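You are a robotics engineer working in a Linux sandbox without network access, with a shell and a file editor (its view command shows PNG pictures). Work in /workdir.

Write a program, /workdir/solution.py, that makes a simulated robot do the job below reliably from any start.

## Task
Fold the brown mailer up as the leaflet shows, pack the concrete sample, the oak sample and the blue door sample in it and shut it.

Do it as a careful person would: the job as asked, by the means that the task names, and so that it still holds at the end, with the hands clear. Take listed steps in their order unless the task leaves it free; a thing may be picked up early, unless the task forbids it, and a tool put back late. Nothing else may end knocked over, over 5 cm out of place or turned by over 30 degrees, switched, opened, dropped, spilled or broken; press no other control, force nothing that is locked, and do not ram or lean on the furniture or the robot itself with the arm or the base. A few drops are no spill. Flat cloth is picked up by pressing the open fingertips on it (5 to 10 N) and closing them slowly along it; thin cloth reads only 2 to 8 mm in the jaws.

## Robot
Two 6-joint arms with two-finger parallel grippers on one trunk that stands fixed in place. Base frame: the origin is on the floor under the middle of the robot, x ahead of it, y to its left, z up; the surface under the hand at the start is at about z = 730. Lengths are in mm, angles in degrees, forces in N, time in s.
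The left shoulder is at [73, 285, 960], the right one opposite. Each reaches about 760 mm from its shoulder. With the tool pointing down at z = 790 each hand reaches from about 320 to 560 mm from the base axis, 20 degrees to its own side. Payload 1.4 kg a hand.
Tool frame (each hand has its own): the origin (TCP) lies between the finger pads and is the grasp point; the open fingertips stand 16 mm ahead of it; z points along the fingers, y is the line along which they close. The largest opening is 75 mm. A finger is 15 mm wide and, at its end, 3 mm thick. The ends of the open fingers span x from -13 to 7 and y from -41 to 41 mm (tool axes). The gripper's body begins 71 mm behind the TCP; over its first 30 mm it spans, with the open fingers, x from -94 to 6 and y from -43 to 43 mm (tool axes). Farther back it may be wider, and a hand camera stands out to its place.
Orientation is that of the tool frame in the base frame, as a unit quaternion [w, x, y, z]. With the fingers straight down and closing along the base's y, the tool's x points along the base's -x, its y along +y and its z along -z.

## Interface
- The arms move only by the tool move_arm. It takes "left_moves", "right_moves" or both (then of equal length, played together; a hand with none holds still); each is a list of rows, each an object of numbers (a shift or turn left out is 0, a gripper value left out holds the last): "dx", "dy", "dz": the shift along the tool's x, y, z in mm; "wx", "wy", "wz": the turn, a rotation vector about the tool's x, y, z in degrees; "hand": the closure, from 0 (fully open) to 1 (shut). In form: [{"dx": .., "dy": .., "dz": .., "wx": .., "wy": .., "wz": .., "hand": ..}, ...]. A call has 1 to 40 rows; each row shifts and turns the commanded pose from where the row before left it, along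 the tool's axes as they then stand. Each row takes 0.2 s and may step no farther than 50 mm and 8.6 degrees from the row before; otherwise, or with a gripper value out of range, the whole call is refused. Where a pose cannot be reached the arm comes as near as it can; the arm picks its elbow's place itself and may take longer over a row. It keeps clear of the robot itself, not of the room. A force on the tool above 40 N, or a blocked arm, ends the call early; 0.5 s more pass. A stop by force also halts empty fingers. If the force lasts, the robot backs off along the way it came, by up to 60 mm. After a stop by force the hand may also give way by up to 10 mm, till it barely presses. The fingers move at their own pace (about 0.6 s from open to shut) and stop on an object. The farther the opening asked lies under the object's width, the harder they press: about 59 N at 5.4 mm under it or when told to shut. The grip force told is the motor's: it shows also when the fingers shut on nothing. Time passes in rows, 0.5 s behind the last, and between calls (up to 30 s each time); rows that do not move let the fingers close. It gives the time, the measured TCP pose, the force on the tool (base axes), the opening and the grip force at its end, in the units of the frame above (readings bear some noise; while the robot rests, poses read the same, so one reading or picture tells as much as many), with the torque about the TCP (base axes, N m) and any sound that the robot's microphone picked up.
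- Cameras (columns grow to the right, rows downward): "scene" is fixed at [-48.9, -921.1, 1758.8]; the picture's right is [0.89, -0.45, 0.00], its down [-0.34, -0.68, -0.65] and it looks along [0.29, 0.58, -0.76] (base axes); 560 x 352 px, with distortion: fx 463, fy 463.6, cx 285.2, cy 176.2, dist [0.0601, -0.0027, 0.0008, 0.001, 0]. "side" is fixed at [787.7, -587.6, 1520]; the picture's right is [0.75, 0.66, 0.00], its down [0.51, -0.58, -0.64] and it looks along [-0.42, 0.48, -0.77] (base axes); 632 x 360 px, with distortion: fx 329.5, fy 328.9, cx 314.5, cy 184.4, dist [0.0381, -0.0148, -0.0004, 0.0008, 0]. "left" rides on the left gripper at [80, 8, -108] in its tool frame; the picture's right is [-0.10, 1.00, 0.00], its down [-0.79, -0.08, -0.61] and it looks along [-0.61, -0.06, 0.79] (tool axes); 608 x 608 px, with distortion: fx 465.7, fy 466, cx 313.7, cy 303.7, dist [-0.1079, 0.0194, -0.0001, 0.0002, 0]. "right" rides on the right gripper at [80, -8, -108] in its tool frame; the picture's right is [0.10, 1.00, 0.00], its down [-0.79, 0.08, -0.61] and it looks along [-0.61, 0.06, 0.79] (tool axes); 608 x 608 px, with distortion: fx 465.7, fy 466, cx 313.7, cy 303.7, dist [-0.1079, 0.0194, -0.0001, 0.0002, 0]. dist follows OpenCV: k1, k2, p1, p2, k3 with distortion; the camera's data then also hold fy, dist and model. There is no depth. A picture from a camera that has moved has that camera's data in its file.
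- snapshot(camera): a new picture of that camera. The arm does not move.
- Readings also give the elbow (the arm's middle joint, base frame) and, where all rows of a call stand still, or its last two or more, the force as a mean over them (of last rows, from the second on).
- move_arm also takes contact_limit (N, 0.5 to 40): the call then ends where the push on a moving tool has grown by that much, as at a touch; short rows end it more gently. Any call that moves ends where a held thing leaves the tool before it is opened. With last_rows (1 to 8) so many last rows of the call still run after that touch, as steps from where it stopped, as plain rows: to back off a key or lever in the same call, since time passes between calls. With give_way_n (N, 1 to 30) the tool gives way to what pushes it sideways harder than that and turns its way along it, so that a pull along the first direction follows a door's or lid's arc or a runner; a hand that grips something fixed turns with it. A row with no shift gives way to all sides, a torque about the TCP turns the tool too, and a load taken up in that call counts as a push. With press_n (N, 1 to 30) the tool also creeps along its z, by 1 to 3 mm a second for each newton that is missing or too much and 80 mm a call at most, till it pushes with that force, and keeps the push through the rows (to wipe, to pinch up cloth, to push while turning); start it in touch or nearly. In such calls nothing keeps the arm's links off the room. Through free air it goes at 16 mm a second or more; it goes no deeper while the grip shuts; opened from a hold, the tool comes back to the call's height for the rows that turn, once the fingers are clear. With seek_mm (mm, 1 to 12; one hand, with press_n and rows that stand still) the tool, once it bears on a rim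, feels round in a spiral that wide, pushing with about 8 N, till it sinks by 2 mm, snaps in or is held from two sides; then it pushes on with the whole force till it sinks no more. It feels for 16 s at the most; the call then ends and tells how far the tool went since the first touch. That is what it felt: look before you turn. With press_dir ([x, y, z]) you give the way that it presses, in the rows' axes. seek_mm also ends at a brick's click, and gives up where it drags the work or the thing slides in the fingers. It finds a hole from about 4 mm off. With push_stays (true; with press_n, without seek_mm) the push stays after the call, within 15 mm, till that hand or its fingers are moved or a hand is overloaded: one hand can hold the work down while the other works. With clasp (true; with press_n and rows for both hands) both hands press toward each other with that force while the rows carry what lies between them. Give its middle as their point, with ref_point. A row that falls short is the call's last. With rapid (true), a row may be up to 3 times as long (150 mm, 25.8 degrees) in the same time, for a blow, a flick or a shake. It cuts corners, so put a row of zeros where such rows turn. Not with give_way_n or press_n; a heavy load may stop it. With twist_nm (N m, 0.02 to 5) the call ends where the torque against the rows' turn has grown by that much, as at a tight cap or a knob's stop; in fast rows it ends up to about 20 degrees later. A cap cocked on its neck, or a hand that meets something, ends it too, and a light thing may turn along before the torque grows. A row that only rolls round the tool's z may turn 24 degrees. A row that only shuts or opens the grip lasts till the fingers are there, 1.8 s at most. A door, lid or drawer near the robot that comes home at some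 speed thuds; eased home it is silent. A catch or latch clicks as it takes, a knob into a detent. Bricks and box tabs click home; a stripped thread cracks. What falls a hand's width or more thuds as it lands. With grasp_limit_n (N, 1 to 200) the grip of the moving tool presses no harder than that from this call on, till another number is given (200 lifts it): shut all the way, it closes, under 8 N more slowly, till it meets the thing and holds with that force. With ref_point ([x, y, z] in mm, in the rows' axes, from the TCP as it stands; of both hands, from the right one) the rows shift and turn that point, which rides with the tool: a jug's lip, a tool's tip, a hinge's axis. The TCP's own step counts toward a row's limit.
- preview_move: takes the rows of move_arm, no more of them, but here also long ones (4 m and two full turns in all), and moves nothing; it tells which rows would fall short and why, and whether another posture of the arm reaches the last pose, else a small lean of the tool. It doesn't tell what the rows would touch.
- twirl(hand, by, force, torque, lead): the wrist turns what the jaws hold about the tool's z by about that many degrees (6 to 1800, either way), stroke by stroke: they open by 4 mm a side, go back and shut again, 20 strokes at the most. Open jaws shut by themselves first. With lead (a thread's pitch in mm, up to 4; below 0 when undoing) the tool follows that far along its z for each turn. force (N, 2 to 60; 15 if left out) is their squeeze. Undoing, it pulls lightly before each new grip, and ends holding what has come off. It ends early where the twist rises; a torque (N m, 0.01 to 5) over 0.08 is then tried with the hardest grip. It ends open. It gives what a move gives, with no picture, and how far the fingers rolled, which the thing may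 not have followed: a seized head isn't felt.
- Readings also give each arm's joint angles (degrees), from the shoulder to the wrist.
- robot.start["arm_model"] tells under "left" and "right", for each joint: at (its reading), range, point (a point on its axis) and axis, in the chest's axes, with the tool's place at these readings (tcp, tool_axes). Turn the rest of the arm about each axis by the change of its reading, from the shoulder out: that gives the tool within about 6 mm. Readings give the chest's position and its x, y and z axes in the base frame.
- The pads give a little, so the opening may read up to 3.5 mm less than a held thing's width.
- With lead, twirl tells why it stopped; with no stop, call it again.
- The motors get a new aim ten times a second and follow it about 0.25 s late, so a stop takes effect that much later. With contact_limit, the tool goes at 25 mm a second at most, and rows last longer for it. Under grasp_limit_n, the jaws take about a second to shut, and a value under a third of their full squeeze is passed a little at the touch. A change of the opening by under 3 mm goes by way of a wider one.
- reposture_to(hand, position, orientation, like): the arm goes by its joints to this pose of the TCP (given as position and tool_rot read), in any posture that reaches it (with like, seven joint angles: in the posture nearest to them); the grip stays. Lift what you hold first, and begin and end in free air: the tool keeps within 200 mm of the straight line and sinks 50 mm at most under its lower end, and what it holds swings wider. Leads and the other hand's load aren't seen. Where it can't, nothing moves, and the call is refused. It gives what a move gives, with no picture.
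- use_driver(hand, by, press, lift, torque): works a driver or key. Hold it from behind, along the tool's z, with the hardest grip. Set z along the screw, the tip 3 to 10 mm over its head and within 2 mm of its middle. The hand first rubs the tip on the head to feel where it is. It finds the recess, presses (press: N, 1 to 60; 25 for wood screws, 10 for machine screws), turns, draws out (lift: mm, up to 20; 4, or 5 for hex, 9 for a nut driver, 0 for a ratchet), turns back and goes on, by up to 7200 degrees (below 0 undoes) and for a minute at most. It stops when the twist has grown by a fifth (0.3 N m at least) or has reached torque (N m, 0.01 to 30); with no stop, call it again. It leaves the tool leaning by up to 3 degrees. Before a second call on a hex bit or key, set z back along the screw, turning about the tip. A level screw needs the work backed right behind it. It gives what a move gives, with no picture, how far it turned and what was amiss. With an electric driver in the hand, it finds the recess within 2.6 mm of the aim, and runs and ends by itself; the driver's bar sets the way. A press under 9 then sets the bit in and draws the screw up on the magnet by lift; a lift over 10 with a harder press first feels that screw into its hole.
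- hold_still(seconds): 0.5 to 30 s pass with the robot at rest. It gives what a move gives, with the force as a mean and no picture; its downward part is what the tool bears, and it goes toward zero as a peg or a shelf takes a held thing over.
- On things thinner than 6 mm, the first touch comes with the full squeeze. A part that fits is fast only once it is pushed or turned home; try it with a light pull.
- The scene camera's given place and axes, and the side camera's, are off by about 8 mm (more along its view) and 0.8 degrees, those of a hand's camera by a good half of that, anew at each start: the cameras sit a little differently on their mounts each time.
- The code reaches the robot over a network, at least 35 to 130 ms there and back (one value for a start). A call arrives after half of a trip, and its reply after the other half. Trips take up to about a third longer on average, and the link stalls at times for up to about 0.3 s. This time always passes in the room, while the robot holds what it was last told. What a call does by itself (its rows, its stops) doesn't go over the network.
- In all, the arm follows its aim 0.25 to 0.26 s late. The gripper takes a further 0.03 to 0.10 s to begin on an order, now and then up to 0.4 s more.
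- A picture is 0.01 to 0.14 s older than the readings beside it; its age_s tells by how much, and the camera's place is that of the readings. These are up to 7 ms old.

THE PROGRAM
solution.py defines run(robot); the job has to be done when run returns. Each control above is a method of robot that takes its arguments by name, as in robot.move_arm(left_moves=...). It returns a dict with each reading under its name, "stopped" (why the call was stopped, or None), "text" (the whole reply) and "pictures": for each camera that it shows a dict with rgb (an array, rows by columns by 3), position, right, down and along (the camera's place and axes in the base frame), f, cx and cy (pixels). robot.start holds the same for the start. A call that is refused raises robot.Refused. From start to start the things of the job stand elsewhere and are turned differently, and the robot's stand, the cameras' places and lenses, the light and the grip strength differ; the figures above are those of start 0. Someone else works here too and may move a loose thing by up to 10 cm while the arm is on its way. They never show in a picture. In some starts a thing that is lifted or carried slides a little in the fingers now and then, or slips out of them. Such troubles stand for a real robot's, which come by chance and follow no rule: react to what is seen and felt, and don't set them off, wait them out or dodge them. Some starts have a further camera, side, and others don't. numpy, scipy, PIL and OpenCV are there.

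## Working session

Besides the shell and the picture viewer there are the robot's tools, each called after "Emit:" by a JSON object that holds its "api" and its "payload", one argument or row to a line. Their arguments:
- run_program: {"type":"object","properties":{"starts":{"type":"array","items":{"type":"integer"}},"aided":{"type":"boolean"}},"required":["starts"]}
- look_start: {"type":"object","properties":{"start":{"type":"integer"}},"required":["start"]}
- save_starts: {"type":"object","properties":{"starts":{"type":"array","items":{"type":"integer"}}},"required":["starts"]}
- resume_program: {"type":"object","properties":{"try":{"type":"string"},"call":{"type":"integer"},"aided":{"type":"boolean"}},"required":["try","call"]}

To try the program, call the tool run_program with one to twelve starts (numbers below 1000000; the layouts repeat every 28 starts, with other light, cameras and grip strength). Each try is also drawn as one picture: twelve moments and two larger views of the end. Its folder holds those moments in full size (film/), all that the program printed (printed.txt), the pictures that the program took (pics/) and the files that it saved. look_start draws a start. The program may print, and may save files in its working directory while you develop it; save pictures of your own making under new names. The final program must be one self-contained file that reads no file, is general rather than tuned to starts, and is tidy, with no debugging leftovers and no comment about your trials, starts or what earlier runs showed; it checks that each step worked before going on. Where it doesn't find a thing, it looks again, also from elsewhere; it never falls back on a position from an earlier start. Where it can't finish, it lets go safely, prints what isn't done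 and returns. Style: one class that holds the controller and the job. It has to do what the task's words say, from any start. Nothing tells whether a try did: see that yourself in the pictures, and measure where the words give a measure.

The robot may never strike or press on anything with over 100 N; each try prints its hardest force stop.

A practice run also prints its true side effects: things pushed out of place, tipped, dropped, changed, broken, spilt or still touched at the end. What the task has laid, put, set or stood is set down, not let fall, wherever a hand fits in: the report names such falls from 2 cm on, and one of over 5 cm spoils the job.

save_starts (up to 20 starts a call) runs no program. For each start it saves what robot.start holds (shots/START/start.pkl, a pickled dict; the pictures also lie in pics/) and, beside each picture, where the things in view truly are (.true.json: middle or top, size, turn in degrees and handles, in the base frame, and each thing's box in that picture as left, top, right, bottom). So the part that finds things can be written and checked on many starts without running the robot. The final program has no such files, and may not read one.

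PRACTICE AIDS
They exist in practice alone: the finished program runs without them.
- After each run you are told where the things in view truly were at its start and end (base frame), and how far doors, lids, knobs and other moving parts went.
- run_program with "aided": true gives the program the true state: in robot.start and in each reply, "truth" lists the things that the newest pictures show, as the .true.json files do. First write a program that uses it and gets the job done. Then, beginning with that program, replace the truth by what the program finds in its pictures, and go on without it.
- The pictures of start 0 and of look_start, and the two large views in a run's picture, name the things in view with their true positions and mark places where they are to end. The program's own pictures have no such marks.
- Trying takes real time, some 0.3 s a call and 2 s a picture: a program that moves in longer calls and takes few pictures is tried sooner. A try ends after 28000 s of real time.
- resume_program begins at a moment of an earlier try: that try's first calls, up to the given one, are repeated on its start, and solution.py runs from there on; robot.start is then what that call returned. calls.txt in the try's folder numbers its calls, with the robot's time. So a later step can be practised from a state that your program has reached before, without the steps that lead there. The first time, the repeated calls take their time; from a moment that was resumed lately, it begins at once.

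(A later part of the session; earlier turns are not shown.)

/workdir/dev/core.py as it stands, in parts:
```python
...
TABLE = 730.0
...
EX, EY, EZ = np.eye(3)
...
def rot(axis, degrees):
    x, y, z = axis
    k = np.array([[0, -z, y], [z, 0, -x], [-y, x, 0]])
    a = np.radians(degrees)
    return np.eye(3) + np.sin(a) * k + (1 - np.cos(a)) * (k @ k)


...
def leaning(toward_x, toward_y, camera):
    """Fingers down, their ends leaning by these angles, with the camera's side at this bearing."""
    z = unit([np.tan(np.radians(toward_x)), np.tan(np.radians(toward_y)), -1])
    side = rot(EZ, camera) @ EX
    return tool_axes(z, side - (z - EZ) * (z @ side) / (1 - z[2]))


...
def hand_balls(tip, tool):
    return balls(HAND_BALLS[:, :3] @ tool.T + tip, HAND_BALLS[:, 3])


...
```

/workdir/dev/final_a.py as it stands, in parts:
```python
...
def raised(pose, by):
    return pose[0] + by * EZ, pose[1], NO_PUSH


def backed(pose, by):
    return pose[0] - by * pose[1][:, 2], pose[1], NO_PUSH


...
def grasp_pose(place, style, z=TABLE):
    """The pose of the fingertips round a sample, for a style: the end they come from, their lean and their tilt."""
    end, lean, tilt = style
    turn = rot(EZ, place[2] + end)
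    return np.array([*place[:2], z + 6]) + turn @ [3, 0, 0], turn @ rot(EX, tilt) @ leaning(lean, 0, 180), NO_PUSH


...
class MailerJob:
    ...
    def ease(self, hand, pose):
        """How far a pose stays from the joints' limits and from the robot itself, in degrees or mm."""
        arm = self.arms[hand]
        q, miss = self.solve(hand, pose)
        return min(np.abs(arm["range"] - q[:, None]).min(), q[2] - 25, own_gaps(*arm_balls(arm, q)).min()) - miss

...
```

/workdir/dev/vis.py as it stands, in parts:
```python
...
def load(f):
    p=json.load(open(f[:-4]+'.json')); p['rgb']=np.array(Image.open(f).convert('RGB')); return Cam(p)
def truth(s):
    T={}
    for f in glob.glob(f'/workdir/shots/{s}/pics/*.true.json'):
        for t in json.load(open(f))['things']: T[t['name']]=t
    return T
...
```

```bash
cd /workdir; ls; ls runs | tail -20; ls runs/076_start123; cat runs/076_start123/printed.txt | head -30; grep -n "nudge\|aside\|STOP\|MISS\|sample" runs/076_start123/log.txt | cut -c1-220 | head -50; cat dev/off.py dev/dry.py dev/lay.py
```

```text
dev
good_067.py
pics
runs
shots
solution.py
start0
t1.py
t2.py
073_start75
073_start77
073_start93
073_start95
074_start13
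075_start112
075_start113
075_start114
075_start115
075_start116
075_start117
075_start118
075_start119
075_start120
075_start121
075_start122
075_start123
076_start117
076_start121
076_start123
calls.txt
film
film.png
log.txt
look01.pkl
look02.pkl
pics
printed.txt
samples0064.pkl
samples0130.pkl
samples0165.pkl
samples0201.pkl
samples0238.pkl
samples0272.pkl
samples0307.pkl
samples0341.pkl
samples0375.pkl
samples0413.pkl
samples0448.pkl
sighted.pkl
solution.py
While I tried to move the samples out of the blank's way: stopped in row 4 (left hand): the force on the tool passed its limit at 40 N (the readings are from after the stop); the commanded pose is now the measured one
While I tried to move the samples out of the blank's way: stopped in row 4 (left hand): the force on the tool passed its limit at 40 N (the readings are from after the stop); the commanded pose is now the measured one
Stopped: I could not move the samples out of the blank's way. Not done: folding the mailer, packing the samples, shutting the mailer.
t457 {}
33:53    survey>find_samples>watch_from l(-394 147 250) e(0 0 1) F(0 0 0) w75  
34:55    survey>find_samples>watch_from l(-361 259 255) e(-0 -2 1) F(2 -0 1) w75  
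35:58    survey>find_samples>watch_from l(-286 202 475) e(-0 3 1) F(0 -1 -1) w75  
36:64    survey>find_samples>watch_from l(-385 350 260) e(0 -0 1) F(0 -0 -1) w75  
39:64 aside oak [561.5 198.   36.8] 19 (0, 28, 0) [552.  190.  -12.6]
45:80    set_aside>transfer l(-78 331 44) e(-2 -1 -2) F(0 -0 -1) w47  
46:81    transfer>set_sample_down l(-78 330 18) e(-2 -2 -0) F(0 0 1) w47  
47:82    transfer>set_sample_down l(-78 332 6) e(-1 -0 -0) F(0 0 6) w47  
48:83    transfer>set_sample_down l(-76 331 7) e(0 -1 1) F(1 0 0) w52  
49:84    clear_one>set_aside l(-76 333 35) e(1 1 -1) F(0 0 -2) w52  
50:85    set_aside>close_look>fly l(-115 322 84) e(2 0 -1) F(3 1 -0) w69  
52:85 aside concrete [394. 245. 114.] 18 (180, 14, 9) [ 360.   210.  -196.7]
58:95    set_aside>transfer l(-258 262 44) e(-1 -1 -2) F(3 0 -3) w49  
59:96    transfer>set_sample_down l(-257 262 17) e(0 -2 -1) F(-0 0 0) w49  
60:98    transfer>set_sample_down l(-259 263 7) e(-2 -1 1) F(1 -0 9) w49  
61:99    transfer>set_sample_down l(-258 264 7) e(-2 1 1) F(-1 -0 1) w52  
62:100    clear_one>set_aside l(-258 264 36) e(-1 1 0) F(0 -1 -2) w52  
63:101    set_aside>close_look>fly l(-276 244 94) e(-0 -2 2) F(2 1 -1) w70  
65:101 nudge blue [704. 124. 129.] [-27.5 -47.6   0. ] [np.float64(39.889817031629065), np.float64(44.6048804995262)]
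67:111    nudge>drag>press_on l(85 332 17) e(-0 -1 -1) F(-1 1 11) w0  
68:114    set_aside>nudge>drag l(71 278 4) e(-11 6 -14) F(2 2 6) w0  
69:115    nudge>drag>lift_off l(44 265 50) e(-1 1 -0) F(4 1 -2) w0  
70:119    set_aside>find_samples>watch_from l(-395 147 248) e(-1 -0 -1) F(0 -0 -1) w75  
71:122    set_aside>find_samples>watch_from l(-362 261 254) e(-1 0 0) F(0 0 -0) w75  
72:124    set_aside>find_samples>watch_from l(-286 199 476) e(1 1 1) F(-1 -0 -1) w75  
73:131    set_aside>find_samples>watch_from l(-385 349 259) e(0 -1 0) F(-0 -0 1) w75  
75:131 nudge blue [704.5 125.  129.8] [-27.5 -47.6   0. ] [np.float64(39.79157604027148), np.float64(44.558480899189654)]
77:146    nudge>drag>press_on l(86 334 17) e(0 0 -1) F(-3 -1 9) w0  
78:149    set_aside>nudge>drag l(73 280 4) e(-9 7 -14) F(2 2 3) w0  
79:150    nudge>drag>lift_off l(43 267 49) e(-2 1 -1) F(4 1 -2) w0  
80:154    set_aside>find_samples>watch_from l(-394 151 248) e(0 4 -1) F(2 -0 1) w75  
81:157    set_aside>find_samples>watch_from l(-361 259 253) e(0 -1 -0) F(-1 -0 -2) w75  
82:160    set_aside>find_samples>watch_from l(-285 198 474) e(1 -0 -0) F(0 -0 -2) w75  
83:166    set_aside>find_samples>watch_from l(-385 350 260) e(1 -0 1) F(-1 -1 -1) w75  
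85:166 nudge blue [703.5 125.  129.8] [-27.5 -47.6   0. ] [np.float64(40.27924416902556), np.float64(44.994167670893674)]
87:181    nudge>drag>press_on l(86 334 18) e(1 1 -0) F(2 0 10) w0  
88:184    set_aside>nudge>drag l(71 283 4) e(-10 11 -14) F(1 3 3) w0  
89:186    nudge>drag>lift_off l(42 265 49) e(-2 -0 -1) F(4 1 -1) w0  
90:189    set_aside>find_samples>watch_from l(-395 146 250) e(-1 -1 0) F(2 0 1) w75  
91:192    set_aside>find_samples>watch_from l(-363 260 253) e(-2 -0 -0) F(1 0 1) w75  
92:195    set_aside>find_samples>watch_from l(-286 200 475) e(0 1 1) F(2 0 2) w75  
93:201    set_aside>find_samples>watch_from l(-386 350 260) e(-1 -1 1) F(0 0 1) w75  
95:201 nudge blue [703.  124.5 129. ] [-27.5 -47.6   0. ] [np.float64(40.44906182774271), np.float64(45.12552152638235)]
97:214    nudge>drag>press_on l(88 333 18) e(3 0 -0) F(3 -1 9) w0  
98:216 STOP stopped in row 4 (left hand): the force on the tool passed its limit at 40 N (the readings are from after the stop); the commanded pose is now the measured one
99:216    set_aside>nudge>drag l(80 307 8) e(1 0 1) F(-0 0 0) w0  
104:227    despite_trouble>find_samples>watch_from l(-395 146 250) e(1 0 0) F(0 -0 0) w75 box(3 -2 1)  
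105:229    despite_trouble>find_samples>watch_from l(-365 259 254) e(-2 -1 1) F(1 0 -0) w75  
106:232    despite_trouble>find_samples>watch_from l(-288 200 475) e(0 2 1) F(-0 1 -1) w75  
107:238    despite_trouble>find_samples>watch_from l(-389 349 260) e(-1 -0 1) F(1 1 1) w75  
import pickle,glob
exec(''.join(open('/workdir/dev/'+f).read() for f in ['core.py','model.py','see.py','plan.py','ctl.py','job.py','devx.py']))
Dev.log=lambda s,*a:print(*a)
def load(run,name):
    d=Dev.__new__(Dev); d.__dict__.update(pickle.load(open(glob.glob('/workdir/runs/%s*'%run)[0]+'/'+name+'.pkl','rb'))); return d
def fresh(s):
    class R: start=pickle.load(open(f'/workdir/shots/{s}/start.pkl','rb'))
    return Dev(R)
exec(open('off.py').read())
import vis,sys
class Dry(Dev):
    def log(s,*a):
        if a[0] in ('MISS','MISS fly','CROWDED','nudge'): print('  ',s.step,*a)
        if a[0]=='STEP': s.step=a[1]
        if a[0]=='slide': print('s%d/%d%s'%(a[2],a[3],'' if len(a[4])==2 else '*'),end=' ')
        if a[0]=='aside': print('aside',a[1],np.round(a[2]),a[3],a[4],None if a[5] is None else np.round(a[5]),end=' ')
    step='';rows=0
    def play(s,paths,openings=None,carrying=False,**o):
        s.rows+=max(map(len,paths.values()))+2.5
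        for h,p in paths.items():
            s.aim[h]=p[-1]; s.now[h+'_joint angles']=np.insert(p[-1]-s.strain[h],2,0)
            if openings is not None: s.opening[h]=float(np.atleast_1d(openings)[-1]); s.now[h+'_grip_width']=max(s.opening[h],47)
    def synchronise(s,h,q): pass
    def wait(s,t): s.rows+=5*t
    def lacking(s,h,a=0): s.clicks+=1; return NO_PUSH
    def look(s,hoped=None,hands=HANDS):
        s.former,s.folds=s.folds,{**s.folds,**(hoped or {})}; s.park(hands); s.former=s.folds
    def find_blank(s): pass
    def take_sights(s,r): pass
    def note_backdrop(s): pass
    def keep_inside(s): pass
    def mark(s,n): pass
    def find_samples(s): s.watch_from("left",BENCH_VIEWS[3]); s.free=(MAP[...,1]<295)&(MAP[...,0]>200)&(paint(MAP.shape[:2],np.split(cells(placed(OUTLINES,s.box,s.folds)),OUTLINE_ENDS))==0)
    def survey(s): s.find_samples()
    def close_look(s,name,pose): s.fly("left", backed(pose, 90), 69.0)
for k in map(int,sys.argv[1:]):
    class R: start=pickle.load(open(f'/workdir/shots/{k}/start.pkl','rb'))
    d=Dry(R); T=vis.truth(k); R_,t=vis.truepose(T); d.box=np.array([*t[:2],np.degrees(np.arctan2(R_[1,0],R_[0,0]))])
    d.samples={n:np.array([*t['centre'][:2],t['yaw']+90]) for n in SAMPLE_COLOURS for kk,t in T.items() if kk.startswith(n)}
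    t0=time.time(); print('start',k); d.work(); print(round(d.rows/5),'s sim',round(time.time()-t0),'s cpu')
exec(open('core.py').read()); exec(open('model.py').read())
import pickle,json,sys
from PIL import Image,ImageDraw
def top(cam,x0,x1,y0,y1,res):
    xs=np.arange(x1,x0,-res); ys=np.arange(y1,y0,-res)
    P=np.stack([*np.meshgrid(xs,ys,indexing='ij'),np.full((len(xs),len(ys)),730.)],-1)
    px=project(cam,P).astype(np.float32)
    return cv2.remap(cam['rgb'],px[...,0],px[...,1],cv2.INTER_LINEAR)
ims=[]
x0,x1,y0,y1,res=100,900,-650,450,2.8
for s in map(int,sys.argv[1:]):
    st=pickle.load(open(f'../shots/{s}/start.pkl','rb'))
    im=Image.fromarray(top(make_camera(st['pictures']['scene']),x0,x1,y0,y1,res)); d=ImageDraw.Draw(im)
    f=lambda x,y:((y1-y)/res,(x1-x)/res)
    for x in range(200,901,200): d.line([f(x,y0),f(x,y1)],fill=(255,255,255) if x==400 else (120,120,120))
    for y in range(-600,501,300): d.line([f(x0,y),f(x1,y)],fill=(255,255,255) if y==0 else (120,120,120))
    d.text((3,3),str(s),fill=(255,255,0)); ims.append(im)
w,h=ims[0].size; W=Image.new('RGB',(w*4,h*((len(ims)+3)//4)))
for i,m in enumerate(ims): W.paste(m,(i%4*w,i//4*h))
W.save('/tmp/m.png')
```

Emit:
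{"api": "look_start", "payload": {
  "start": 123
}}

```text
time: 0.0
left_position: [253.1, 469.1, 999.7]
left_tool_rot: [-0.003, 0.0, 1.0, 0.003]
left_contact_force: [-0.5, -0.1, 0.8]
left_ft_torque: [0.02, -0.03, 0.0]
left_grip_width: 75.1
left_grasp_force: 0.1
left_joint angles: [-35.3, 4.3, 0.0, 95.7, 80.0, 90.4, -35.2]
left_elbow: [91.9, 324.0, 1224.5]
right_position: [319.7, -98.9, 976.4]
right_tool_rot: [0.002, -0.001, 1.0, -0.001]
right_contact_force: [0.0, 0.3, 0.4]
right_ft_torque: [0.02, 0.02, -0.01]
right_grip_width: 75.0
right_grasp_force: 0.1
right_joint angles: [33.6, 20.3, 0.0, 81.3, 78.2, 90.1, 33.5]
right_elbow: [152.0, -236.3, 1207.6]
chest position: [-0.1, 0.2, 960.2]
chest axes: [[1.0, 0.0, 0.0], [0.0, 1.0, 0.0], [0.0, 0.0, 1.0]]
pictures: runs/077_start123/pics/000_scene.png, runs/077_start123/pics/000_right.png, runs/077_start123/pics/000_left.png, runs/077_start123/pics/000_side.png
```

View /workdir/runs/077_start123/pics/000_side.png

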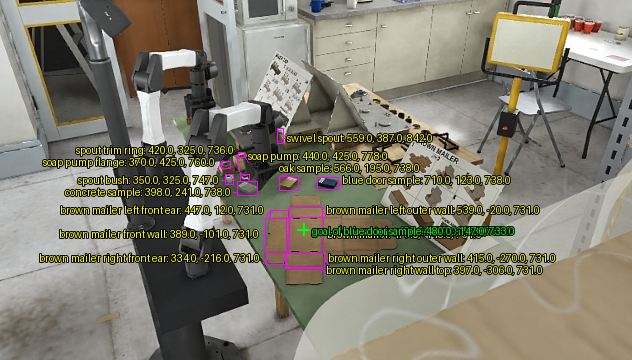

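```bash
cd /workdir/dev; cat devx.py x.py build.py vis.py; python - <<'E'
import json,glob
for s in range(28):
    T={}
    for f in glob.glob(f'/workdir/shots/{s}/pics/*.true.json'):
        d=json.load(open(f))
        for t in (d if isinstance(d,list) else d.get('things',d)):
            T[t['name']]=t
    print(s,[(n[:5],[round(v) for v in t.get('centre',t.get('top'))[:2]],round(t.get('yaw',0))) for n,t in T.items() if 'sample' in n or 'mailer' in n])
E
```

```text
import pickle, time, os, traceback
np.set_printoptions(suppress=True, linewidth=250, precision=1)
SHORT = {'front wall': 'front', 'back wall': 'back', 'lid': 'lid', 'tuck flap': 'tuck'}
for _s in ('left', 'right'):
    for _a, _b in (('front ear', 'front ear'), ('back ear', 'back ear'), ('outer wall', 'outer'), ('wall top', 'top'), ('inner wall', 'inner'), ('lid wing', 'wing')):
        SHORT[_s + ' ' + _a] = _s + ' ' + _b
ABBR = lambda k: k.replace('left ', 'L').replace('right ', 'R').replace('front ear', 'fe').replace('back ear', 'be').replace('outer', 'o').replace('inner', 'i').replace('wing', 'w').replace('top', 't')
def slim(c): return {**{k: c[k] for k in ('at', 'axes', 'f', 'c', 'dist')}, 'png': cv2.imencode('.png', c['rgb'])[1]}
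def fat(c): return read_colours(dict(c, rgb=cv2.imdecode(c['png'], 1)))
class Halt(Exception): pass


class Dev(MailerJob):
    cheat = False; stop = None; nlook = 0; tf = {}; things = {}; _a = {}

    def log(s, *a):
        with open('log.txt', 'a') as f: print('%.0f' % s.now['time'], *a, file=f)

    def absorb(s):
        tr = s.now.get('truth', [])
        s.tf = {**s.tf, **{SHORT[t['name'][13:]]: t['now'] for t in tr if t['name'][13:] in SHORT}}
        s.things = {**s.things, **{t['name']: t for t in tr}}

    def thing(s, name): return next((t for k, t in s.things.items() if k.startswith(name)), None)

    def tbox(s):
        t = s.things.get('brown mailer')
        if t: return np.array([t['centre'][0], t['centre'][1], (t['yaw'] + 270) % 360 - 180])

    def boxoff(s):
        if s.tbox() is None: return np.zeros(3)
        d = s.tbox() - s.box; return np.r_[rot(EZ, s.box[2])[:2, :2].T @ d[:2], wrap(d[2])]

    def picture(s, camera):
        c = super().picture(camera); s.absorb(); return c

    def play(s, paths, openings=None, carrying=False, **o):
        try: super().play(paths, openings, carrying, **o)
        finally: s.note(traceback.extract_stack()[-4:-1], list(paths))

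    def wait(s, t): super().wait(t); s.note([], [])

    def note(s, st, hands):
        s.absorb(); f = lambda v: '(%.0f %.0f %.0f)' % tuple(v); R, t = box_frame(s.box)
        o = ['   ' + '>'.join(x.name for x in st[-3:] if x.name not in ('stroke', '<lambda>', 'achieve'))]
        for h in hands:
            tip = s.tip_at(h, s.joints(h))[0]
            o += [h[0] + f(R.T @ (tip - t)), 'e' + f(R.T @ (tip - s.tip_pose(h)[0])), 'F' + f(R.T @ s.now[h + '_contact_force']), 'w%.0f' % s.now[h + '_grip_width']]
        a = {ABBR(k): round(v) for k, v in s.tf.items()}; ch = {k: v for k, v in a.items() if v != s._a.get(k, 0)}; s._a = a
        d = s.boxoff()
        if abs(d - s.__dict__.get('_d', 0)).max() > 1.2: o += ['box' + f(d)]; s._d = d
        if s.things.get('brown mailer', {}).get('tilt', 0) > 0: o += ['tilt%d' % s.things['brown mailer']['tilt']]
        s.log(*o, ' '.join('%s=%d' % kv for kv in ch.items()), s.now.get('stopped') or '', *[l for l in s.now['text'].split('\n') if 'heard' in l])

    def keep(s, cams, hoped, hands):
        s.nlook += 1
        pickle.dump(dict(cams=[slim(c) for c in cams], hoped=hoped, hands=hands, box=s.box, folds=s.folds, former=s.former, tbox=s.tbox(), tf=s.tf,
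                         backdrop={h: np.packbits(v) if np.ndim(v) else 0 for h, v in s.backdrop.items()}), open('look%02d.pkl' % s.nlook, 'wb'))

    def compare(s, agree, hoped):
        e = {k: s.folds[k] - v for k, v in s.tf.items()}
        s.log('LOOK', s.nlook, s.box, 'off', s.boxoff(), 'n', agree, ' '.join('%s=%.0f%+.0f' % (ABBR(k), s.tf[k], v) for k, v in e.items() if abs(v) > 3 or k in hoped))
        if s.cheat:
            s.folds = s.former = {**s.folds, **s.tf}
            if abs(s.boxoff()).max() > 8: s.box = s.tbox(); s.log('CHEAT box')

    def soff(s, name, p):
        t = s.thing(name)
        return '' if not t else '%.0f,%.0f/%.0f' % (*(p[:2] - np.array(t['centre'][:2])), wrap(2 * (p[2] - t['yaw'] - 90)) / 2)

    def keep_samples(s, cams, found):
        s.log('SAMPLES', *['| %s %s %s' % (n, s.soff(n, f[0][0]) if f else '', ' '.join('%.2f' % x[1] for x in f)) for n, f in found.items()])
        pickle.dump(dict(cams=[slim(c) for c in cams], box=s.box, folds=s.folds, things=s.things), open('samples%04d.pkl' % s.now['time'], 'wb'))

    def log_sample(s, name, shows, cam): s.log('close', name, s.samples[name], s.soff(name, s.samples[name]), '%.2f' % shows)

    def keep_inside(s):
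        c = s.view('left'); pickle.dump(dict(cams=[slim(c)], box=s.box, folds=s.folds, things=s.things), open('inside%04d.pkl' % s.now['time'], 'wb'))
        s.log('inside', s.inside())

    def inside(s):
        if s.tbox() is None: return ''
        R, t = box_frame(s.tbox())
        return ' '.join('%s%s/%.0f/%d' % (n[:3], R.T @ (x['centre'] - t), wrap(2 * (x['yaw'] + 90 - s.tbox()[2])) / 2, x['tilt']) for n in SAMPLE_COLOURS for x in [s.thing(n)] if x)

    def mark(s, name):
        s.wait(.5); d = {k: v for k, v in s.__dict__.items() if k not in ('robot', 'now', 'stop', 'cheat')}; d['_t'] = s.now['time']
        pickle.dump(d, open(name + '.pkl', 'wb')); s.log('MARK', name, s._a)
        if name == s.stop: raise Halt

    def go(s, *stages):
        try:
            for f in stages: f()
        except Halt: pass
        except Exception: print(traceback.format_exc()[-900:])
        print('t%.0f' % s.now['time'], {k: v for k, v in s._a.items() if v})


def resume(robot):
    import base64, zlib
    d = Dev.__new__(Dev); d.__dict__.update(pickle.loads(zlib.decompress(base64.b64decode(STATE)))); d.robot = robot; d.now = dict(robot.start)
    return d


def run(robot):
    d = Dev(robot); d.go(d.work)
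import sys,base64,zlib,os,pickle,re,glob
os.chdir('/workdir/dev')
src=''.join(open(f).read() for f in ['core.py','model.py','see.py','plan.py','ctl.py','job.py'])
if sys.argv[1]=='final':
    src=''.join(l for l in src.splitlines(True) if not l.rstrip().endswith('# dev'))+'\n\ndef run(robot):\n    MailerJob(robot).work()\n'
else: src+=open('devx.py').read()+open(sys.argv[1]).read()
if len(sys.argv)>2:
    run=glob.glob('/workdir/runs/%s*'%sys.argv[2])[0]; raw=open(run+'/'+sys.argv[3]+'.pkl','rb').read()
    src+='\nSTATE=%r\n'%base64.b64encode(zlib.compress(raw)).decode()
    t=pickle.loads(raw)['_t']; L=open(run+'/calls.txt').read().split('\n')
    print(run.split('/')[-1],t,[l[:60] for l in L if re.search(r'\b%s\b'%re.escape('%.1f'%t),l)])
compile(src,'s','exec'); open('/workdir/solution.py','w').write(src)
import json,pickle,glob,numpy as np,cv2
from PIL import Image
from kin import *
class Cam:
    def __init__(s,p):
        s.rgb=p.get('rgb'); s.t=np.array(p['position'],float)
        u,_,v=np.linalg.svd(np.column_stack([p['right'],p['down'],p['along']])); s.R=u@v
        s.f=np.array([p['f'],p.get('fy',p['f'])]); s.c=np.array([p['cx'],p['cy']]); s.d=np.array(p.get('dist',[0]*5),float)
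    def proj(s,P,R=None,t=None):
        R=s.R if R is None else R; t=s.t if t is None else t
        X=(np.asarray(P,float)-t)@R; z=np.maximum(X[...,2],1e-3); x=X[...,0]/z; y=X[...,1]/z
        r2=np.minimum(x*x+y*y,2.0); k1,k2,p1,p2,k3=s.d; g=1+r2*(k1+r2*(k2+r2*k3))
        return np.stack([x*g+2*p1*x*y+p2*(r2+2*x*x),y*g+p1*(r2+2*y*y)+2*p2*x*y],-1)*s.f+s.c
    def ray(s,uv):
        K=np.array([[s.f[0],0,s.c[0]],[0,s.f[1],s.c[1]],[0,0,1]])
        x=cv2.undistortPoints(np.asarray(uv,float).reshape(-1,1,2),K,s.d).reshape(-1,2)
        return np.c_[x,np.ones(len(x))]@s.R.T
    def onz(s,uv,z):
        r=s.ray(uv); return s.t+r*((z-s.t[2])/r[:,2])[:,None]
def load(f):
    p=json.load(open(f[:-4]+'.json')); p['rgb']=np.array(Image.open(f).convert('RGB')); return Cam(p)
def truth(s):
    T={}
    for f in glob.glob(f'/workdir/shots/{s}/pics/*.true.json'):
        for t in json.load(open(f))['things']: T[t['name']]=t
    return T
NOM={'':(0,0),' back wall':(98,0),' front wall':(-98,0),' left back ear':(96.5,127.7),' right back ear':(96.5,-127.7),' left front ear':(-96.6,127.7),' right front ear':(-96.6,-127.7),' left inner wall':(0,219.2),' right inner wall':(0,-219.2),' left outer wall':(0,140),' right outer wall':(0,-140),' lid':(194.3,0),' left wall top':(0,179.9),' right wall top':(0,-179.9)}
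def truepose(T):
    A=np.array([v for k,v in NOM.items() if 'brown mailer'+k in T]);B=np.array([T['brown mailer'+k]['centre'][:2] for k in NOM if 'brown mailer'+k in T])
    a=A-A.mean(0);b=B-B.mean(0); th=np.arctan2((a[:,0]*b[:,1]-a[:,1]*b[:,0]).sum(),(a*b).sum())
    R=rv([0,0,np.degrees(th)]); return R,np.r_[B.mean(0)-R[:2,:2]@A.mean(0),730.]
def rect(c,R,t,z=3,sc=2,x0=-160,x1=340,y0=-280,y1=280):
    X,Y=np.meshgrid(np.arange(x0,x1,1/sc),np.arange(y1,y0,-1/sc))
    uv=c.proj(np.stack([X,Y,0*X+z],-1)@R.T+t).astype(np.float32)
    return cv2.remap(c.rgb,uv[...,0],uv[...,1],cv2.INTER_CUBIC)
0 [('brown', [299, -319], -90), ('concr', [238, 81], -58), ('brown', [303, -319], -90), ('oak s', [533, 192], 119), ('blue ', [241, -21], -65), ('brown', [299, -100], 0), ('brown', [299, -140], 0), ('brown', [299, -179], 0), ('brown', [202, -192], 0), ('brown', [201, -319], 0), ('brown', [395, -192], 0), ('brown', [397, -320], 0), ('brown', [299, -459], 0), ('brown', [202, -447], 0), ('brown', [395, -447], 0), ('brown', [493, -320], 0)]
1 [('brown', [300, -241], -83), ('concr', [301, 103], 117), ('brown', [304, -241], -83), ('oak s', [421, 29], 101), ('blue ', [414, 224], 171), ('brown', [274, -24], 0), ('brown', [278, -63], 0), ('brown', [283, -102], 0), ('brown', [398, -229], 0), ('brown', [381, -103], 0), ('brown', [203, -253], 0), ('brown', [318, -380], 0), ('brown', [412, -356], 0), ('brown', [220, -380], 0), ('brown', [479, -99], 0), ('brown', [189, -126], 0)]
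2 [('brown', [371, -163], -134), ('concr', [338, 134], -70), ('brown', [374, -166], -134), ('oak s', [457, 250], 119), ('blue ', [453, 146], -57), ('brown', [300, -95], 0), ('brown', [390, -4], 0), ('brown', [213, -188], 0), ('brown', [468, -62], 0), ('brown', [274, -264], 0), ('brown', [441, -231], 0), ('brown', [495, -33], 0), ('brown', [246, -293], 0), ('brown', [529, -138], 0), ('brown', [352, -322], 0), ('brown', [523, -5], 0)]
3 [('brown', [388, -143], -88), ('concr', [453, 296], 178), ('brown', [392, -142], -88), ('oak s', [617, 293], -176), ('blue ', [530, 110], -57), ('brown', [290, -145], 0), ('brown', [287, -18], 0), ('brown', [383, -3], 0), ('brown', [295, -273], 0), ('brown', [382, 37], 0), ('brown', [486, -140], 0), ('brown', [381, 77], 0), ('brown', [392, -282], 0), ('brown', [480, -12], 0), ('brown', [393, -322], 0)]
4 [('brown', [307, -159], -109), ('concr', [397, 180], 155), ('brown', [311, -161], -109), ('oak s', [273, 120], 178), ('blue ', [256, 253], -64), ('brown', [352, -27], 0), ('brown', [214, -128], 0), ('brown', [256, -7], 0), ('brown', [400, -191], 0), ('brown', [365, 11], 0), ('brown', [439, -70], 0), ('brown', [377, 48], 0), ('brown', [262, -292], 0), ('brown', [174, -249], 0), ('brown', [357, -311], 0), ('brown', [491, -222], 0)]
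5 [('brown', [262, -132], -101), ('concr', [279, 171], -28), ('brown', [266, -132], -101), ('oak s', [193, 134], -168), ('blue ', [443, 108], -116), ('brown', [358, -150], 0), ('brown', [302, 84], 0), ('brown', [380, -24], 0), ('brown', [287, 6], 0), ('brown', [295, 45], 0), ('brown', [453, -167], 0), ('brown', [166, -114], 0), ('brown', [333, -275], 0), ('brown', [475, -50], 0), ('brown', [190, 11], 0), ('brown', [236, -269], 0)]
6 [('brown', [425, -40], -154), ('concr', [386, 170], -98), ('brown', [426, -44], -154), ('oak s', [492, 190], -113), ('blue ', [433, 324], -47), ('brown', [382, 48], 0), ('brown', [267, -9], 0), ('brown', [299, -102], 0), ('brown', [263, -119], 0), ('brown', [497, 103], 0), ('brown', [228, -136], 0), ('brown', [352, -183], 0)]
7 [('brown', [437, -193], -83), ('concr', [428, 236], 26), ('brown', [441, -193], -83), ('oak s', [634, 52], 16), ('blue ', [624, 214], -116), ('brown', [340, -205], 0), ('brown', [326, -79], 0), ('brown', [420, -54], 0), ('brown', [415, -15], 0), ('brown', [535, -181], 0), ('brown', [357, -332], 0), ('brown', [517, -55], 0), ('brown', [410, 24], 0), ('brown', [454, -332], 0), ('brown', [459, -372], 0), ('brown', [549, -308], 0)]
8 [('brown', [473, -187], -122), ('concr', [351, 5], 77), ('brown', [476, -189], -122), ('oak s', [605, 169], -105), ('blue ', [443, 97], 97), ('brown', [324, -245], 0), ('brown', [390, -136], 0), ('brown', [400, -306], 0), ('brown', [379, -340], 0), ('brown', [457, -27], 0)]
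9 [('brown', [453, -313], -128), ('concr', [411, 184], -113), ('brown', [456, -316], -128), ('oak s', [325, 15], -16), ('blue ', [622, 63], -163), ('brown', [376, -253], 0), ('brown', [298, -354], 0), ('brown', [366, -423], 0), ('brown', [342, -455], 0), ('brown', [456, -153], 0), ('brown', [317, -485], 0), ('brown', [540, -203], 0), ('brown', [450, -473], 0), ('brown', [530, -374], 0)]
10 [('brown', [410, -211], -44), ('concr', [250, 109], -169), ('brown', [413, -208], -44), ('oak s', [262, 218], 168), ('blue ', [432, 133], -149), ('brown', [342, -281], 0), ('brown', [478, -140], 0), ('brown', [309, -114], 0), ('brown', [251, -192], 0), ('brown', [385, -53], 0), ('brown', [459, 12], 0), ('brown', [281, -86], 0), ('brown', [253, -59], 0), ('brown', [511, -308], 0), ('brown', [435, -369], 0), ('brown', [569, -230], 0)]
11 [('brown', [477, -145], -116), ('concr', [398, 241], -155), ('brown', [480, -147], -116), ('oak s', [566, 195], 126), ('blue ', [710, 123], -139), ('brown', [389, -101], 0), ('brown', [334, -216], 0), ('brown', [447, 12], 0), ('brown', [415, -270], 0), ('brown', [397, -306], 0), ('brown', [379, -341], 0), ('brown', [539, -20], 0)]
12 [('brown', [335, -283], -57), ('concr', [533, 77], 79), ('brown', [338, -281], -57), ('oak s', [390, 101], 144), ('blue ', [282, 113], 60), ('brown', [259, -165], 0), ('brown', [417, -229], 0), ('brown', [347, -123], 0), ('brown', [253, -336], 0), ('brown', [237, -132], 0), ('brown', [184, -228], 0), ('brown', [216, -99], 0), ('brown', [498, -177], 0), ('brown', [433, -77], 0), ('brown', [411, -400], 0), ('brown', [486, -337], 0)]
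13 [('brown', [429, -192], -70), ('concr', [605, 153], -66), ('brown', [433, -190], -70), ('oak s', [341, 138], 105), ('blue ', [496, 288], 1), ('brown', [355, 15], 0), ('brown', [368, -22], 0), ('brown', [295, -104], 0), ('brown', [382, -60], 0), ('brown', [337, -225], 0), ('brown', [477, -39], 0), ('brown', [572, -13], 0)]
14 [('brown', [370, -131], -122), ('concr', [257, 238], -25), ('brown', [373, -133], -122), ('oak s', [258, 79], 138), ('blue ', [491, 213], 165), ('brown', [287, -78], 0), ('brown', [220, -187], 0), ('brown', [356, 29], 0), ('brown', [295, -249], 0), ('brown', [445, -12], 0), ('brown', [274, -283], 0), ('brown', [466, 21], 0), ('brown', [453, -183], 0), ('brown', [487, 55], 0), ('brown', [253, -316], 0), ('brown', [383, -290], 0)]
15 [('brown', [473, -152], -127), ('concr', [298, 233], 150), ('brown', [476, -155], -127), ('oak s', [405, 235], 137), ('blue ', [513, 235], -104), ('brown', [319, -196], 0), ('brown', [395, -93], 0), ('brown', [388, -264], 0), ('brown', [472, 8], 0), ('brown', [364, -296], 0)]
16 [('brown', [417, -233], -141), ('concr', [399, 152], -116), ('brown', [419, -236], -141), ('oak s', [641, 55], -94), ('blue ', [319, -27], -175), ('brown', [257, -237], 0), ('brown', [307, -320], 0), ('brown', [355, -157], 0), ('brown', [276, -345], 0), ('brown', [246, -370], 0), ('brown', [456, -78], 0), ('brown', [377, -388], 0), ('brown', [478, -309], 0)]
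17 [('brown', [497, -192], 170), ('concr', [383, 34], -111), ('brown', [496, -196], 170), ('oak s', [540, 173], -31), ('blue ', [514, 70], 167), ('brown', [281, -154], 0), ('brown', [320, -161], 0), ('brown', [359, -168], 0), ('brown', [388, -75], 0), ('brown', [355, -265], 0)]
18 [('brown', [408, -212], -116), ('concr', [437, 198], -21), ('brown', [412, -213], -116), ('oak s', [306, 191], -17), ('blue ', [614, 69], 63), ('brown', [321, -168], 0), ('brown', [265, -283], 0), ('brown', [347, -337], 0), ('brown', [378, -54], 0), ('brown', [329, -373], 0), ('brown', [496, -255], 0), ('brown', [470, -86], 0)]
19 [('brown', [431, -119], -110), ('concr', [376, 306], -140), ('brown', [435, -120], -110), ('oak s', [504, 248], 136), ('blue ', [634, 187], 118), ('brown', [339, -86], 0), ('brown', [383, 34], 0), ('brown', [297, -206], 0), ('brown', [478, 13], 0), ('brown', [384, -250], 0), ('brown', [492, 51], 0), ('brown', [370, -288], 0), ('brown', [523, -152], 0), ('brown', [505, 88], 0), ('brown', [357, -325], 0)]
20 [('brown', [250, -352], 139), ('concr', [272, 1], -116), ('brown', [248, -355], 139), ('oak s', [385, -35], -144), ('blue ', [409, -147], 61), ('brown', [410, -362], 0), ('brown', [357, -443], 0), ('brown', [387, -469], 0), ('brown', [314, -278], 0), ('brown', [417, -495], 0), ('brown', [284, -509], 0), ('brown', [186, -427], 0), ('brown', [216, -196], 0)]
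21 [('brown', [475, -92], -134), ('concr', [354, 264], -168), ('brown', [478, -94], -134), ('oak s', [621, 198], -32), ('blue ', [478, 176], -69), ('brown', [317, -115], 0), ('brown', [405, -23], 0), ('brown', [377, -192], 0), ('brown', [349, -220], 0), ('brown', [322, -248], 0), ('brown', [495, 67], 0)]
22 [('brown', [412, -156], -141), ('concr', [260, 51], -126), ('brown', [415, -160], -141), ('oak s', [255, 200], -137), ('blue ', [487, 205], 34), ('brown', [350, -81], 0), ('brown', [304, -245], 0), ('brown', [252, -162], 0), ('brown', [474, -233], 0), ('brown', [273, -270], 0), ('brown', [374, -312], 0), ('brown', [450, -1], 0), ('brown', [521, -68], 0), ('brown', [242, -295], 0), ('brown', [572, -151], 0)]
23 [('brown', [404, -186], -155), ('concr', [251, 102], -29), ('brown', [406, -190], -155), ('oak s', [550, 175], -23), ('blue ', [396, 81], -168), ('brown', [248, -153], 0), ('brown', [278, -245], 0), ('brown', [242, -262], 0), ('brown', [363, -97], 0), ('brown', [206, -279], 0), ('brown', [330, -328], 0), ('brown', [446, -275], 0)]
24 [('brown', [351, -189], -125), ('concr', [359, 166], 85), ('brown', [354, -191], -125), ('oak s', [511, 124], -42), ('blue ', [333, 278], -90), ('brown', [271, -132], 0), ('brown', [346, -29], 0), ('brown', [432, -74], 0), ('brown', [455, -42], 0), ('brown', [199, -237], 0), ('brown', [431, -245], 0), ('brown', [478, -10], 0), ('brown', [504, -140], 0), ('brown', [270, -303], 0), ('brown', [247, -335], 0), ('brown', [356, -349], 0)]
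25 [('brown', [409, -272], -156), ('concr', [289, 223], 34), ('brown', [410, -276], -156), ('oak s', [318, 38], -122), ('blue ', [454, 40], -79), ('brown', [448, -362], 0), ('brown', [281, -329], 0), ('brown', [331, -413], 0), ('brown', [369, -183], 0), ('brown', [244, -346], 0), ('brown', [253, -236], 0), ('brown', [487, -450], 0), ('brown', [378, -499], 0), ('brown', [564, -309], 0), ('brown', [208, -361], 0), ('brown', [536, -216], 0)]
26 [('brown', [552, -143], 121), ('concr', [390, 152], 87), ('brown', [548, -145], 121), ('oak s', [463, 336], 80), ('blue ', [572, 264], 74), ('brown', [324, -139], 0), ('brown', [404, -82], 0), ('brown', [440, 46], 0), ('brown', [460, 12], 0), ('brown', [385, -242], 0), ('brown', [305, -289], 0), ('brown', [481, -22], 0), ('brown', [467, -193], 0), ('brown', [570, 16], 0)]
27 [('brown', [351, -55], -109), ('concr', [277, 188], 74), ('brown', [355, -57], -109), ('oak s', [433, 278], 119), ('blue ', [617, 131], 152), ('brown', [259, -24], 0), ('brown', [219, -145], 0), ('brown', [301, 97], 0), ('brown', [306, -188], 0), ('brown', [422, 152], 0), ('brown', [396, 77], 0), ('brown', [444, -87], 0)]
```

```bash
cd /workdir/dev; cat > c.py <<'E'
exec(open('off.py').read())
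d=load('076_start123','sighted')
arm=d.arms['left']; print(arm['range'].T, arm['point'][0])
b=arm['point'][0]
for r in (600,650,700,730,760):
    out=rot(EZ,-15)@EX
    p=np.r_[b[:2]+r*out[:2],TABLE+6]
    print('r',r)
    for roll in (0,45,90,135,180,-135,-90,-45):
        o=[]
        for lean in (10,20,30,40,45,50,55,60):
            tool=rot(EZ,-15)@leaning(lean,0,180+roll)
            hb=hand_balls(p,tool)[3:]
            o.append('%4.0f/%3.0f'%(d.ease('left',(p,tool)),(hb[:,2]-hb[:,3]).min()-TABLE))
        print('  roll %4d'%roll,*o)
E
python c.py
```

```text
[[-148.  -88.   16.  -88.    2. -118.]
 [ 173.  118.  175.   88.  178.  118.]] [ 59.9 300.2 919.3]
r 600
  roll    0  -30/ 59  -10/ 66   33/ 50   53/ 25   61/ 12   63/ -2   56/-15   46/-29
  roll   45  -25/ 57    7/ 60   39/ 57   57/ 41   62/ 30   62/ 18   53/  5   43/ -7
  roll   90  -11/ 50   30/ 47   30/ 42   30/ 35   30/ 28   29/ 20   29/ 11   29/  3
  roll  135  -31/ 43  -31/ 33  -32/ 22  -32/  5  -33/ -6  -33/-17  -34/-29  -35/-39
  roll  180 -127/ 40 -117/ 28 -116/ 14 -116/ -1 -117/ -8 -117/-16 -118/-26 -119/-36
  roll -135  -23/ 43  -23/ 33  -23/ 22  -23/  5  -24/ -6  -24/-17  -25/-29  -26/-39
  roll  -90  -12/ 50   30/ 47   35/ 42   34/ 35   34/ 28   34/ 20   34/ 11   33/  3
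  roll  -45  -25/ 57    5/ 60   39/ 57   56/ 41   62/ 30   62/ 18   54/  5   44/ -7
r 650
  roll    0  -52/ 59  -32/ 66  -13/ 50   28/ 25   39/ 12   47/ -2   54/-15   55/-29
  roll   45  -47/ 57  -27/ 60   -8/ 57   34/ 41   43/ 30   50/ 18   54/  5   53/ -7
  roll   90  -34/ 50  -14/ 47   25/ 42   29/ 35   29/ 28   29/ 20   29/ 11   28/  3
  roll  135  -46/ 43  -36/ 33  -32/ 22  -33/  5  -34/ -6  -34/-17  -35/-29  -36/-39
  roll  180 -133/ 40 -129/ 28 -128/ 14 -119/ -1 -119/ -8 -120/-16 -120/-26 -121/-36
  roll -135  -38/ 43  -24/ 33  -24/ 22  -24/  5  -25/ -6  -25/-17  -26/-29  -27/-39
  roll  -90  -34/ 50  -15/ 47   24/ 42   34/ 35   34/ 28   33/ 20   33/ 11   33/  3
  roll  -45  -47/ 57  -28/ 60   -8/ 57   33/ 41   43/ 30   50/ 18   54/  5   54/ -7
r 700
  roll    0  -76/ 59  -56/ 66  -37/ 50  -17/ 25   -8/ 12   18/ -2   29/-15   37/-29
  roll   45  -70/ 57  -51/ 60  -32/ 57  -13/ 41    8/ 30   24/ 18   33/  5   39/ -7
  roll   90  -57/ 50  -38/ 47  -19/ 42   14/ 35   26/ 28   29/ 20   29/ 11   28/  3
  roll  135  -62/ 43  -49/ 33  -43/ 22  -34/  5  -34/ -6  -35/-17  -35/-29  -36/-39
  roll  180 -142/ 40 -136/ 28 -133/ 14 -131/ -1 -131/ -8 -131/-16 -131/-26 -132/-36
  roll -135  -56/ 43  -42/ 33  -34/ 22  -25/  5  -26/ -6  -26/-17  -27/-29  -28/-39
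  roll  -90  -58/ 50  -39/ 47  -20/ 42   12/ 35   25/ 28   33/ 20   33/ 11   32/  3
  roll  -45  -71/ 57  -51/ 60  -32/ 57  -13/ 41    7/ 30   23/ 18   32/  5   39/ -7
r 730
  roll    0  -91/ 59  -71/ 66  -52/ 50  -33/ 25  -24/ 12  -15/ -2    0/-15   17/-29
  roll   45  -85/ 57  -66/ 60  -47/ 57  -29/ 41  -20/ 30  -11/ 18   10/  5   21/ -7
  roll   90  -73/ 50  -54/ 47  -35/ 42  -17/ 35   -9/ 28   13/ 20   22/ 11   28/  3
  roll  135  -75/ 43  -60/ 33  -49/ 22  -44/  5  -35/ -6  -35/-17  -36/-29  -36/-39
  roll  180 -148/ 40 -142/ 28 -137/ 14 -135/ -1 -134/ -8 -133/-16 -133/-26 -134/-36
  roll -135  -70/ 43  -54/ 33  -41/ 22  -35/  5  -26/ -6  -27/-17  -27/-29  -28/-39
  roll  -90  -73/ 50  -54/ 47  -36/ 42  -18/ 35  -10/ 28   11/ 20   21/ 11   27/  3
  roll  -45  -86/ 57  -67/ 60  -48/ 57  -29/ 41  -20/ 30  -11/ 18    8/  5   20/ -7
r 760
  roll    0 -106/ 59  -87/ 66  -69/ 50  -51/ 25  -42/ 12  -33/ -2  -25/-15  -17/-29
  roll   45 -101/ 57  -83/ 60  -64/ 57  -46/ 41  -38/ 30  -29/ 18  -21/  5  -14/ -7
  roll   90  -89/ 50  -71/ 47  -53/ 42  -36/ 35  -28/ 28  -20/ 20  -13/ 11   -2/  3
  roll  135  -89/ 43  -74/ 33  -61/ 22  -51/  5  -47/ -6  -46/-17  -45/-29  -37/-39
  roll  180 -155/ 40 -148/ 28 -143/ 14 -139/ -1 -138/ -8 -137/-16 -137/-26 -137/-36
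  roll -135  -85/ 43  -69/ 33  -54/ 22  -43/  5  -39/ -6  -37/-17  -37/-29  -28/-39
  roll  -90  -89/ 50  -71/ 47  -53/ 42  -36/ 35  -28/ 28  -21/ 20  -14/ 11   -6/  3
  roll  -45 -102/ 57  -83/ 60  -65/ 57  -47/ 41  -38/ 30  -30/ 18  -22/  5  -14/ -7
```

```bash
cd /workdir; for f in $(grep -l " nudge " runs/*/log.txt); do echo $f; grep -E " nudge | aside | close " $f | awk '/ nudge /{print; n=$3; k=1; next} k&&$3==n{print "      ->",$0; k=0}' | cut -c1-110 | head -8; done 2>/dev/null | head -90
```

```text
runs/063_start26/log.txt
147 nudge oak [744.  628.    1.5] [-95.3 -55.    0. ] [np.float64(-59.013605576670194), np.float64(41.30690802
220 nudge oak [744.  627.    1.5] [-95.3 -55.    0. ] [np.float64(-58.762000379377994), np.float64(41.48550702
runs/063_start5/log.txt
101 nudge oak [194. 132. 102.] [55.  95.3  0. ] [np.float64(20.570154462886823), np.float64(37.53022077330358)
runs/068_start28/log.txt
155 nudge concrete [209. 158.  33.] [ 47.6 -27.5   0. ] [np.float64(38.47815650213828), np.float64(48.08897443
      -> 194 aside concrete [243.5 138.   30.8] 8 (180, 14, -9) [ 552.   190.  -192.6]
265 nudge concrete [243.5 138.5  30. ] [27.5 47.6  0. ] [np.float64(49.58410964569802), np.float64(43.81211678
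      -> 301 aside concrete [262.5 180.   30. ] 12 (0, 0, 9) [456.  310.    1.4]
runs/068_start33/log.txt
126 nudge oak [194. 132. 102.] [55.  95.3  0. ] [np.float64(20.56968716962405), np.float64(38.433288972677175)
184 nudge oak [185.5 203.  121.5] [55.  95.3  0. ] [np.float64(12.071842363224386), np.float64(22.122993157685
      -> 224 aside oak [239.5 297.5 120.8] 8 (180, 0, 0) [ 360.   250.  -189.5]
runs/068_start67/log.txt
926 nudge oak [565.  191.5  36. ] [27.5 47.6  0. ] [np.float64(32.3026482853922), np.float64(18.40032595846483
      -> 973 close oak [595.5 240.5  36. ] 2,-2/0 0.89
runs/071_start33/log.txt
112 nudge oak [193.  132.5 103.5] [55.  95.3  0. ] [np.float64(14.879499779580886), np.float64(38.398983682323
886 nudge concrete [281.  168.5  60.8] [55.  0.  0.] [np.float64(26.79312984792603), np.float64(58.19194530289
      -> 932 close concrete [338.5 166.5  61.5] 0,-4/-2 0.94
runs/071_start55/log.txt
147 nudge blue [622.5 122.   61.5] [  0. 110.   0.] [np.float64(46.482356005066066), np.float64(54.88111294605
      -> 188 aside blue [627.5 237.5  64.5] 27 (0, 28, -9) [624.  160.  -13.9]
runs/073_start69/log.txt
939 nudge blue [495. 283.  90.] [-55.  -95.3   0. ] [np.float64(39.642764559743924), np.float64(46.95882116659
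      -> 990 close blue [435.  179.   91.5] 0,-8/0 0.89
runs/076_start117/log.txt
144 nudge oak [192.  133.  102.8] [47.6 27.5  0. ] [np.float64(16.806972221936064), np.float64(43.475280819312
      -> 902 close oak [234.  157.5  97.5] 0,-4/-0 0.85
952 nudge oak [233.  159.5  97.5] [110.   0.   0.] [np.float64(42.61446946104539), np.float64(39.5735081660852
      -> 985 close oak [346.  157.   97.5] 0,-4/-0 0.85
runs/076_start123/log.txt
101 nudge blue [704. 124. 129.] [-27.5 -47.6   0. ] [np.float64(39.889817031629065), np.float64(44.60488049952
131 nudge blue [704.5 125.  129.8] [-27.5 -47.6   0. ] [np.float64(39.79157604027148), np.float64(44.558480899
166 nudge blue [703.5 125.  129.8] [-27.5 -47.6   0. ] [np.float64(40.27924416902556), np.float64(44.994167670
201 nudge blue [703.  124.5 129. ] [-27.5 -47.6   0. ] [np.float64(40.44906182774271), np.float64(45.125521526
238 nudge blue [713.5 137.5 126.8] [-27.5 -47.6   0. ] [np.float64(37.059523287458994), np.float64(42.65960544
272 nudge blue [713.5 135.  127.5] [-27.5 -47.6   0. ] [np.float64(36.70012921306966), np.float64(42.238946681
307 nudge blue [714.  135.5 127.5] [-55.  -95.3   0. ] [np.float64(36.51134429447585), np.float64(44.533947278
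341 nudge blue [714.  136.  128.2] [-27.5 -47.6   0. ] [np.float64(36.583825740631234), np.float64(42.17915140
```

```bash
cd /workdir; ls -d runs/*_start{11,39,67,95,123}; for d in runs/*_start{11,39,67,95}; do echo $d; cat $d/printed.txt 2>/dev/null | cut -c1-150 | tail -4;  grep -E " nudge | aside " $d/log.txt 2>/dev/null| cut -c1-110; done; cd dev; cat > c.py <<'E'
exec(open('off.py').read())
import vis
d=load('076_start123','sighted')
place=np.array([704,124,129.])
for style in product((0,180),(14,28,35,42),(0,-9,9,-15,15)):
    pose=grasp_pose(place,style)
    way = pose, raised(pose, 50), backed(pose, 55), backed(pose, 90)
    swept = np.vstack([hand_balls(*knot[:2]) for knot in way])
    x, y, z, radius = swept.T
    room = (np.max([380 - x, max(pose[0][1] + 85, 280) - y, z - 955], 0) - radius).min()
    if style[0]: print(style,round(room),[round(d.ease('left',k)) for k in way])
for s in range(28):
    T=vis.truth(s); print(s,[(k[:12],[round(v) for v in t.get('centre',t.get('top'))],[round(v) for v in t.get('size',[])],round(t.get('yaw',0))) for k,t in T.items() if 'swivel' in k])
print(list(T))
E
python c.py
```

```text
runs/062_start11
runs/067_start39
runs/068_start67
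runs/073_start95
runs/075_start123
runs/076_start123
runs/077_start123
runs/062_start11
t254 {'Ro': -1}
64 aside blue [707. 126. 132.] 12 (180, 42, 9) [ 492.   270.  -183.9]
runs/067_start39
While I tried to pack the oak sample: a pose was out of reach
While I tried to pack the blue sample: the sample rests on something
Stopped: I could not shut the lid. Not done: shutting the mailer.
t1284 {'Rfe': 90, 'front': 86, 'Ro': 90, 'Rt': 84, 'Ri': 96, 'Rbe': 90, 'back': 91, 'Lfe': 90, 'Lo': 90, 'Lbe': 90, 'Rw': 92, 'Lt': 83, 'Li': 96, 'Lw'
81 aside blue [705.5 117.  132. ] 16 (180, 42, 9) [ 492.   260.  -185.3]
runs/068_start67
While I tried to pack the samples: the oak sample is not where it was
While I tried to pack the samples: the oak sample is not where it was
The mailer is folded, packed and shut.
t1243 {'Lfe': 90, 'Li': 96, 'Lt': 84, 'Lo': 90, 'front': 86, 'Ri': 92, 'Rfe': 90, 'Rt': 87, 'Ro': 90, 'Rbe': 90, 'Lbe': 90, 'back': 91, 'Lw': 92, 'Rw'
79 aside blue [707.5 117.  129.8] 12 (180, 42, 9) [ 648.   140.  -195.2]
926 nudge oak [565.  191.5  36. ] [27.5 47.6  0. ] [np.float64(32.3026482853922), np.float64(18.40032595846483
runs/073_start95
While I tried to move the mailer: stopped in row 30 (right hand): the force on the tool passed its limit at 40 N (the readings are from after the stop
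The mailer is folded, packed and shut.
t1197 {'front': 86, 'Rfe': 90, 'Lfe': 90, 'Ro': 90, 'Rt': 80, 'Lo': 90, 'Ri': 99, 'back': 91, 'Lt': 81, 'Rbe': 90, 'Li': 99, 'Lbe': 90, 'Lw': 92, 'Rw'
79 aside oak [562.5 199.   36. ] 53 (0, 28, 0) [552.  190.  -12.6]
105 aside blue [705.  125.  130.5] 12 (180, 42, 9) [ 648.   140.  -195.2]
121 aside blue [ 666.5  133.  -198.2] 41 (180, 42, 0) [ 648.   140.  -195.2]
(180, 14, 0) 26 [-55, -57, -52, -52]
(180, 14, -9) 7 [-65, -67, -65, -167]
(180, 14, 9) 45 [-45, -47, -40, -38]
(180, 14, -15) -6 [-72, -183, -179, -172]
(180, 14, 15) 57 [-39, -41, -32, -29]
(180, 28, 0) -7 [-33, -34, -25, -22]
(180, 28, -9) -23 [-43, -44, -38, -36]
(180, 28, 9) 8 [-22, -24, -13, -8]
(180, 28, -15) -33 [-50, -51, -46, -46]
(180, 28, 15) 18 [-16, -18, 7, 20]
(180, 35, 0) -21 [-22, -23, -12, -8]
(180, 35, -9) -34 [-32, -33, -25, -22]
(180, 35, 9) -8 [-12, -13, 18, 29]
(180, 35, -15) -42 [-38, -39, -33, -32]
(180, 35, 15) 1 [5, 0, 31, 40]
(180, 42, 0) -32 [-11, -12, 18, 28]
(180, 42, -9) -43 [-21, -22, -12, -9]
(180, 42, 9) -22 [14, 12, 36, 45]
(180, 42, -15) -50 [-28, -28, -21, -18]
(180, 42, 15) -15 [25, 24, 44, 53]
0 []
1 []
2 []
3 []
4 []
5 []
6 [('swivel spout', [459, 487, 842], [25, 134, 216], 50)]
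7 []
8 [('swivel spout', [559, 387, 842], [25, 134, 216], 50)]
9 []
10 []
11 [('swivel spout', [559, 387, 842], [25, 134, 216], 50)]
12 []
13 [('swivel spout', [509, 437, 842], [25, 134, 216], 50)]
14 []
15 [('swivel spout', [509, 487, 842], [25, 134, 216], 50)]
16 []
17 [('swivel spout', [509, 387, 842], [25, 134, 216], 50)]
18 [('swivel spout', [509, 487, 842], [25, 134, 216], 50)]
19 []
20 []
21 [('swivel spout', [559, 487, 842], [25, 134, 216], 50)]
22 []
23 [('swivel spout', [459, 337, 842], [25, 134, 216], 50)]
24 []
25 []
26 []
27 [('swivel spout', [459, 437, 842], [25, 134, 216], 50)]
['brown mailer', 'concrete sample', 'brown mailer inside', 'oak sample', 'blue door sample', 'brown mailer front wall', 'swivel spout', 'brown mailer right front ear', 'brown mailer left front ear', 'soap nozzle', 'spout trim ring', 'brown mailer right outer wall', 'brown mailer left inner wall', 'brown mailer left outer wall', 'spout bush', 'brown mailer back wall']
```

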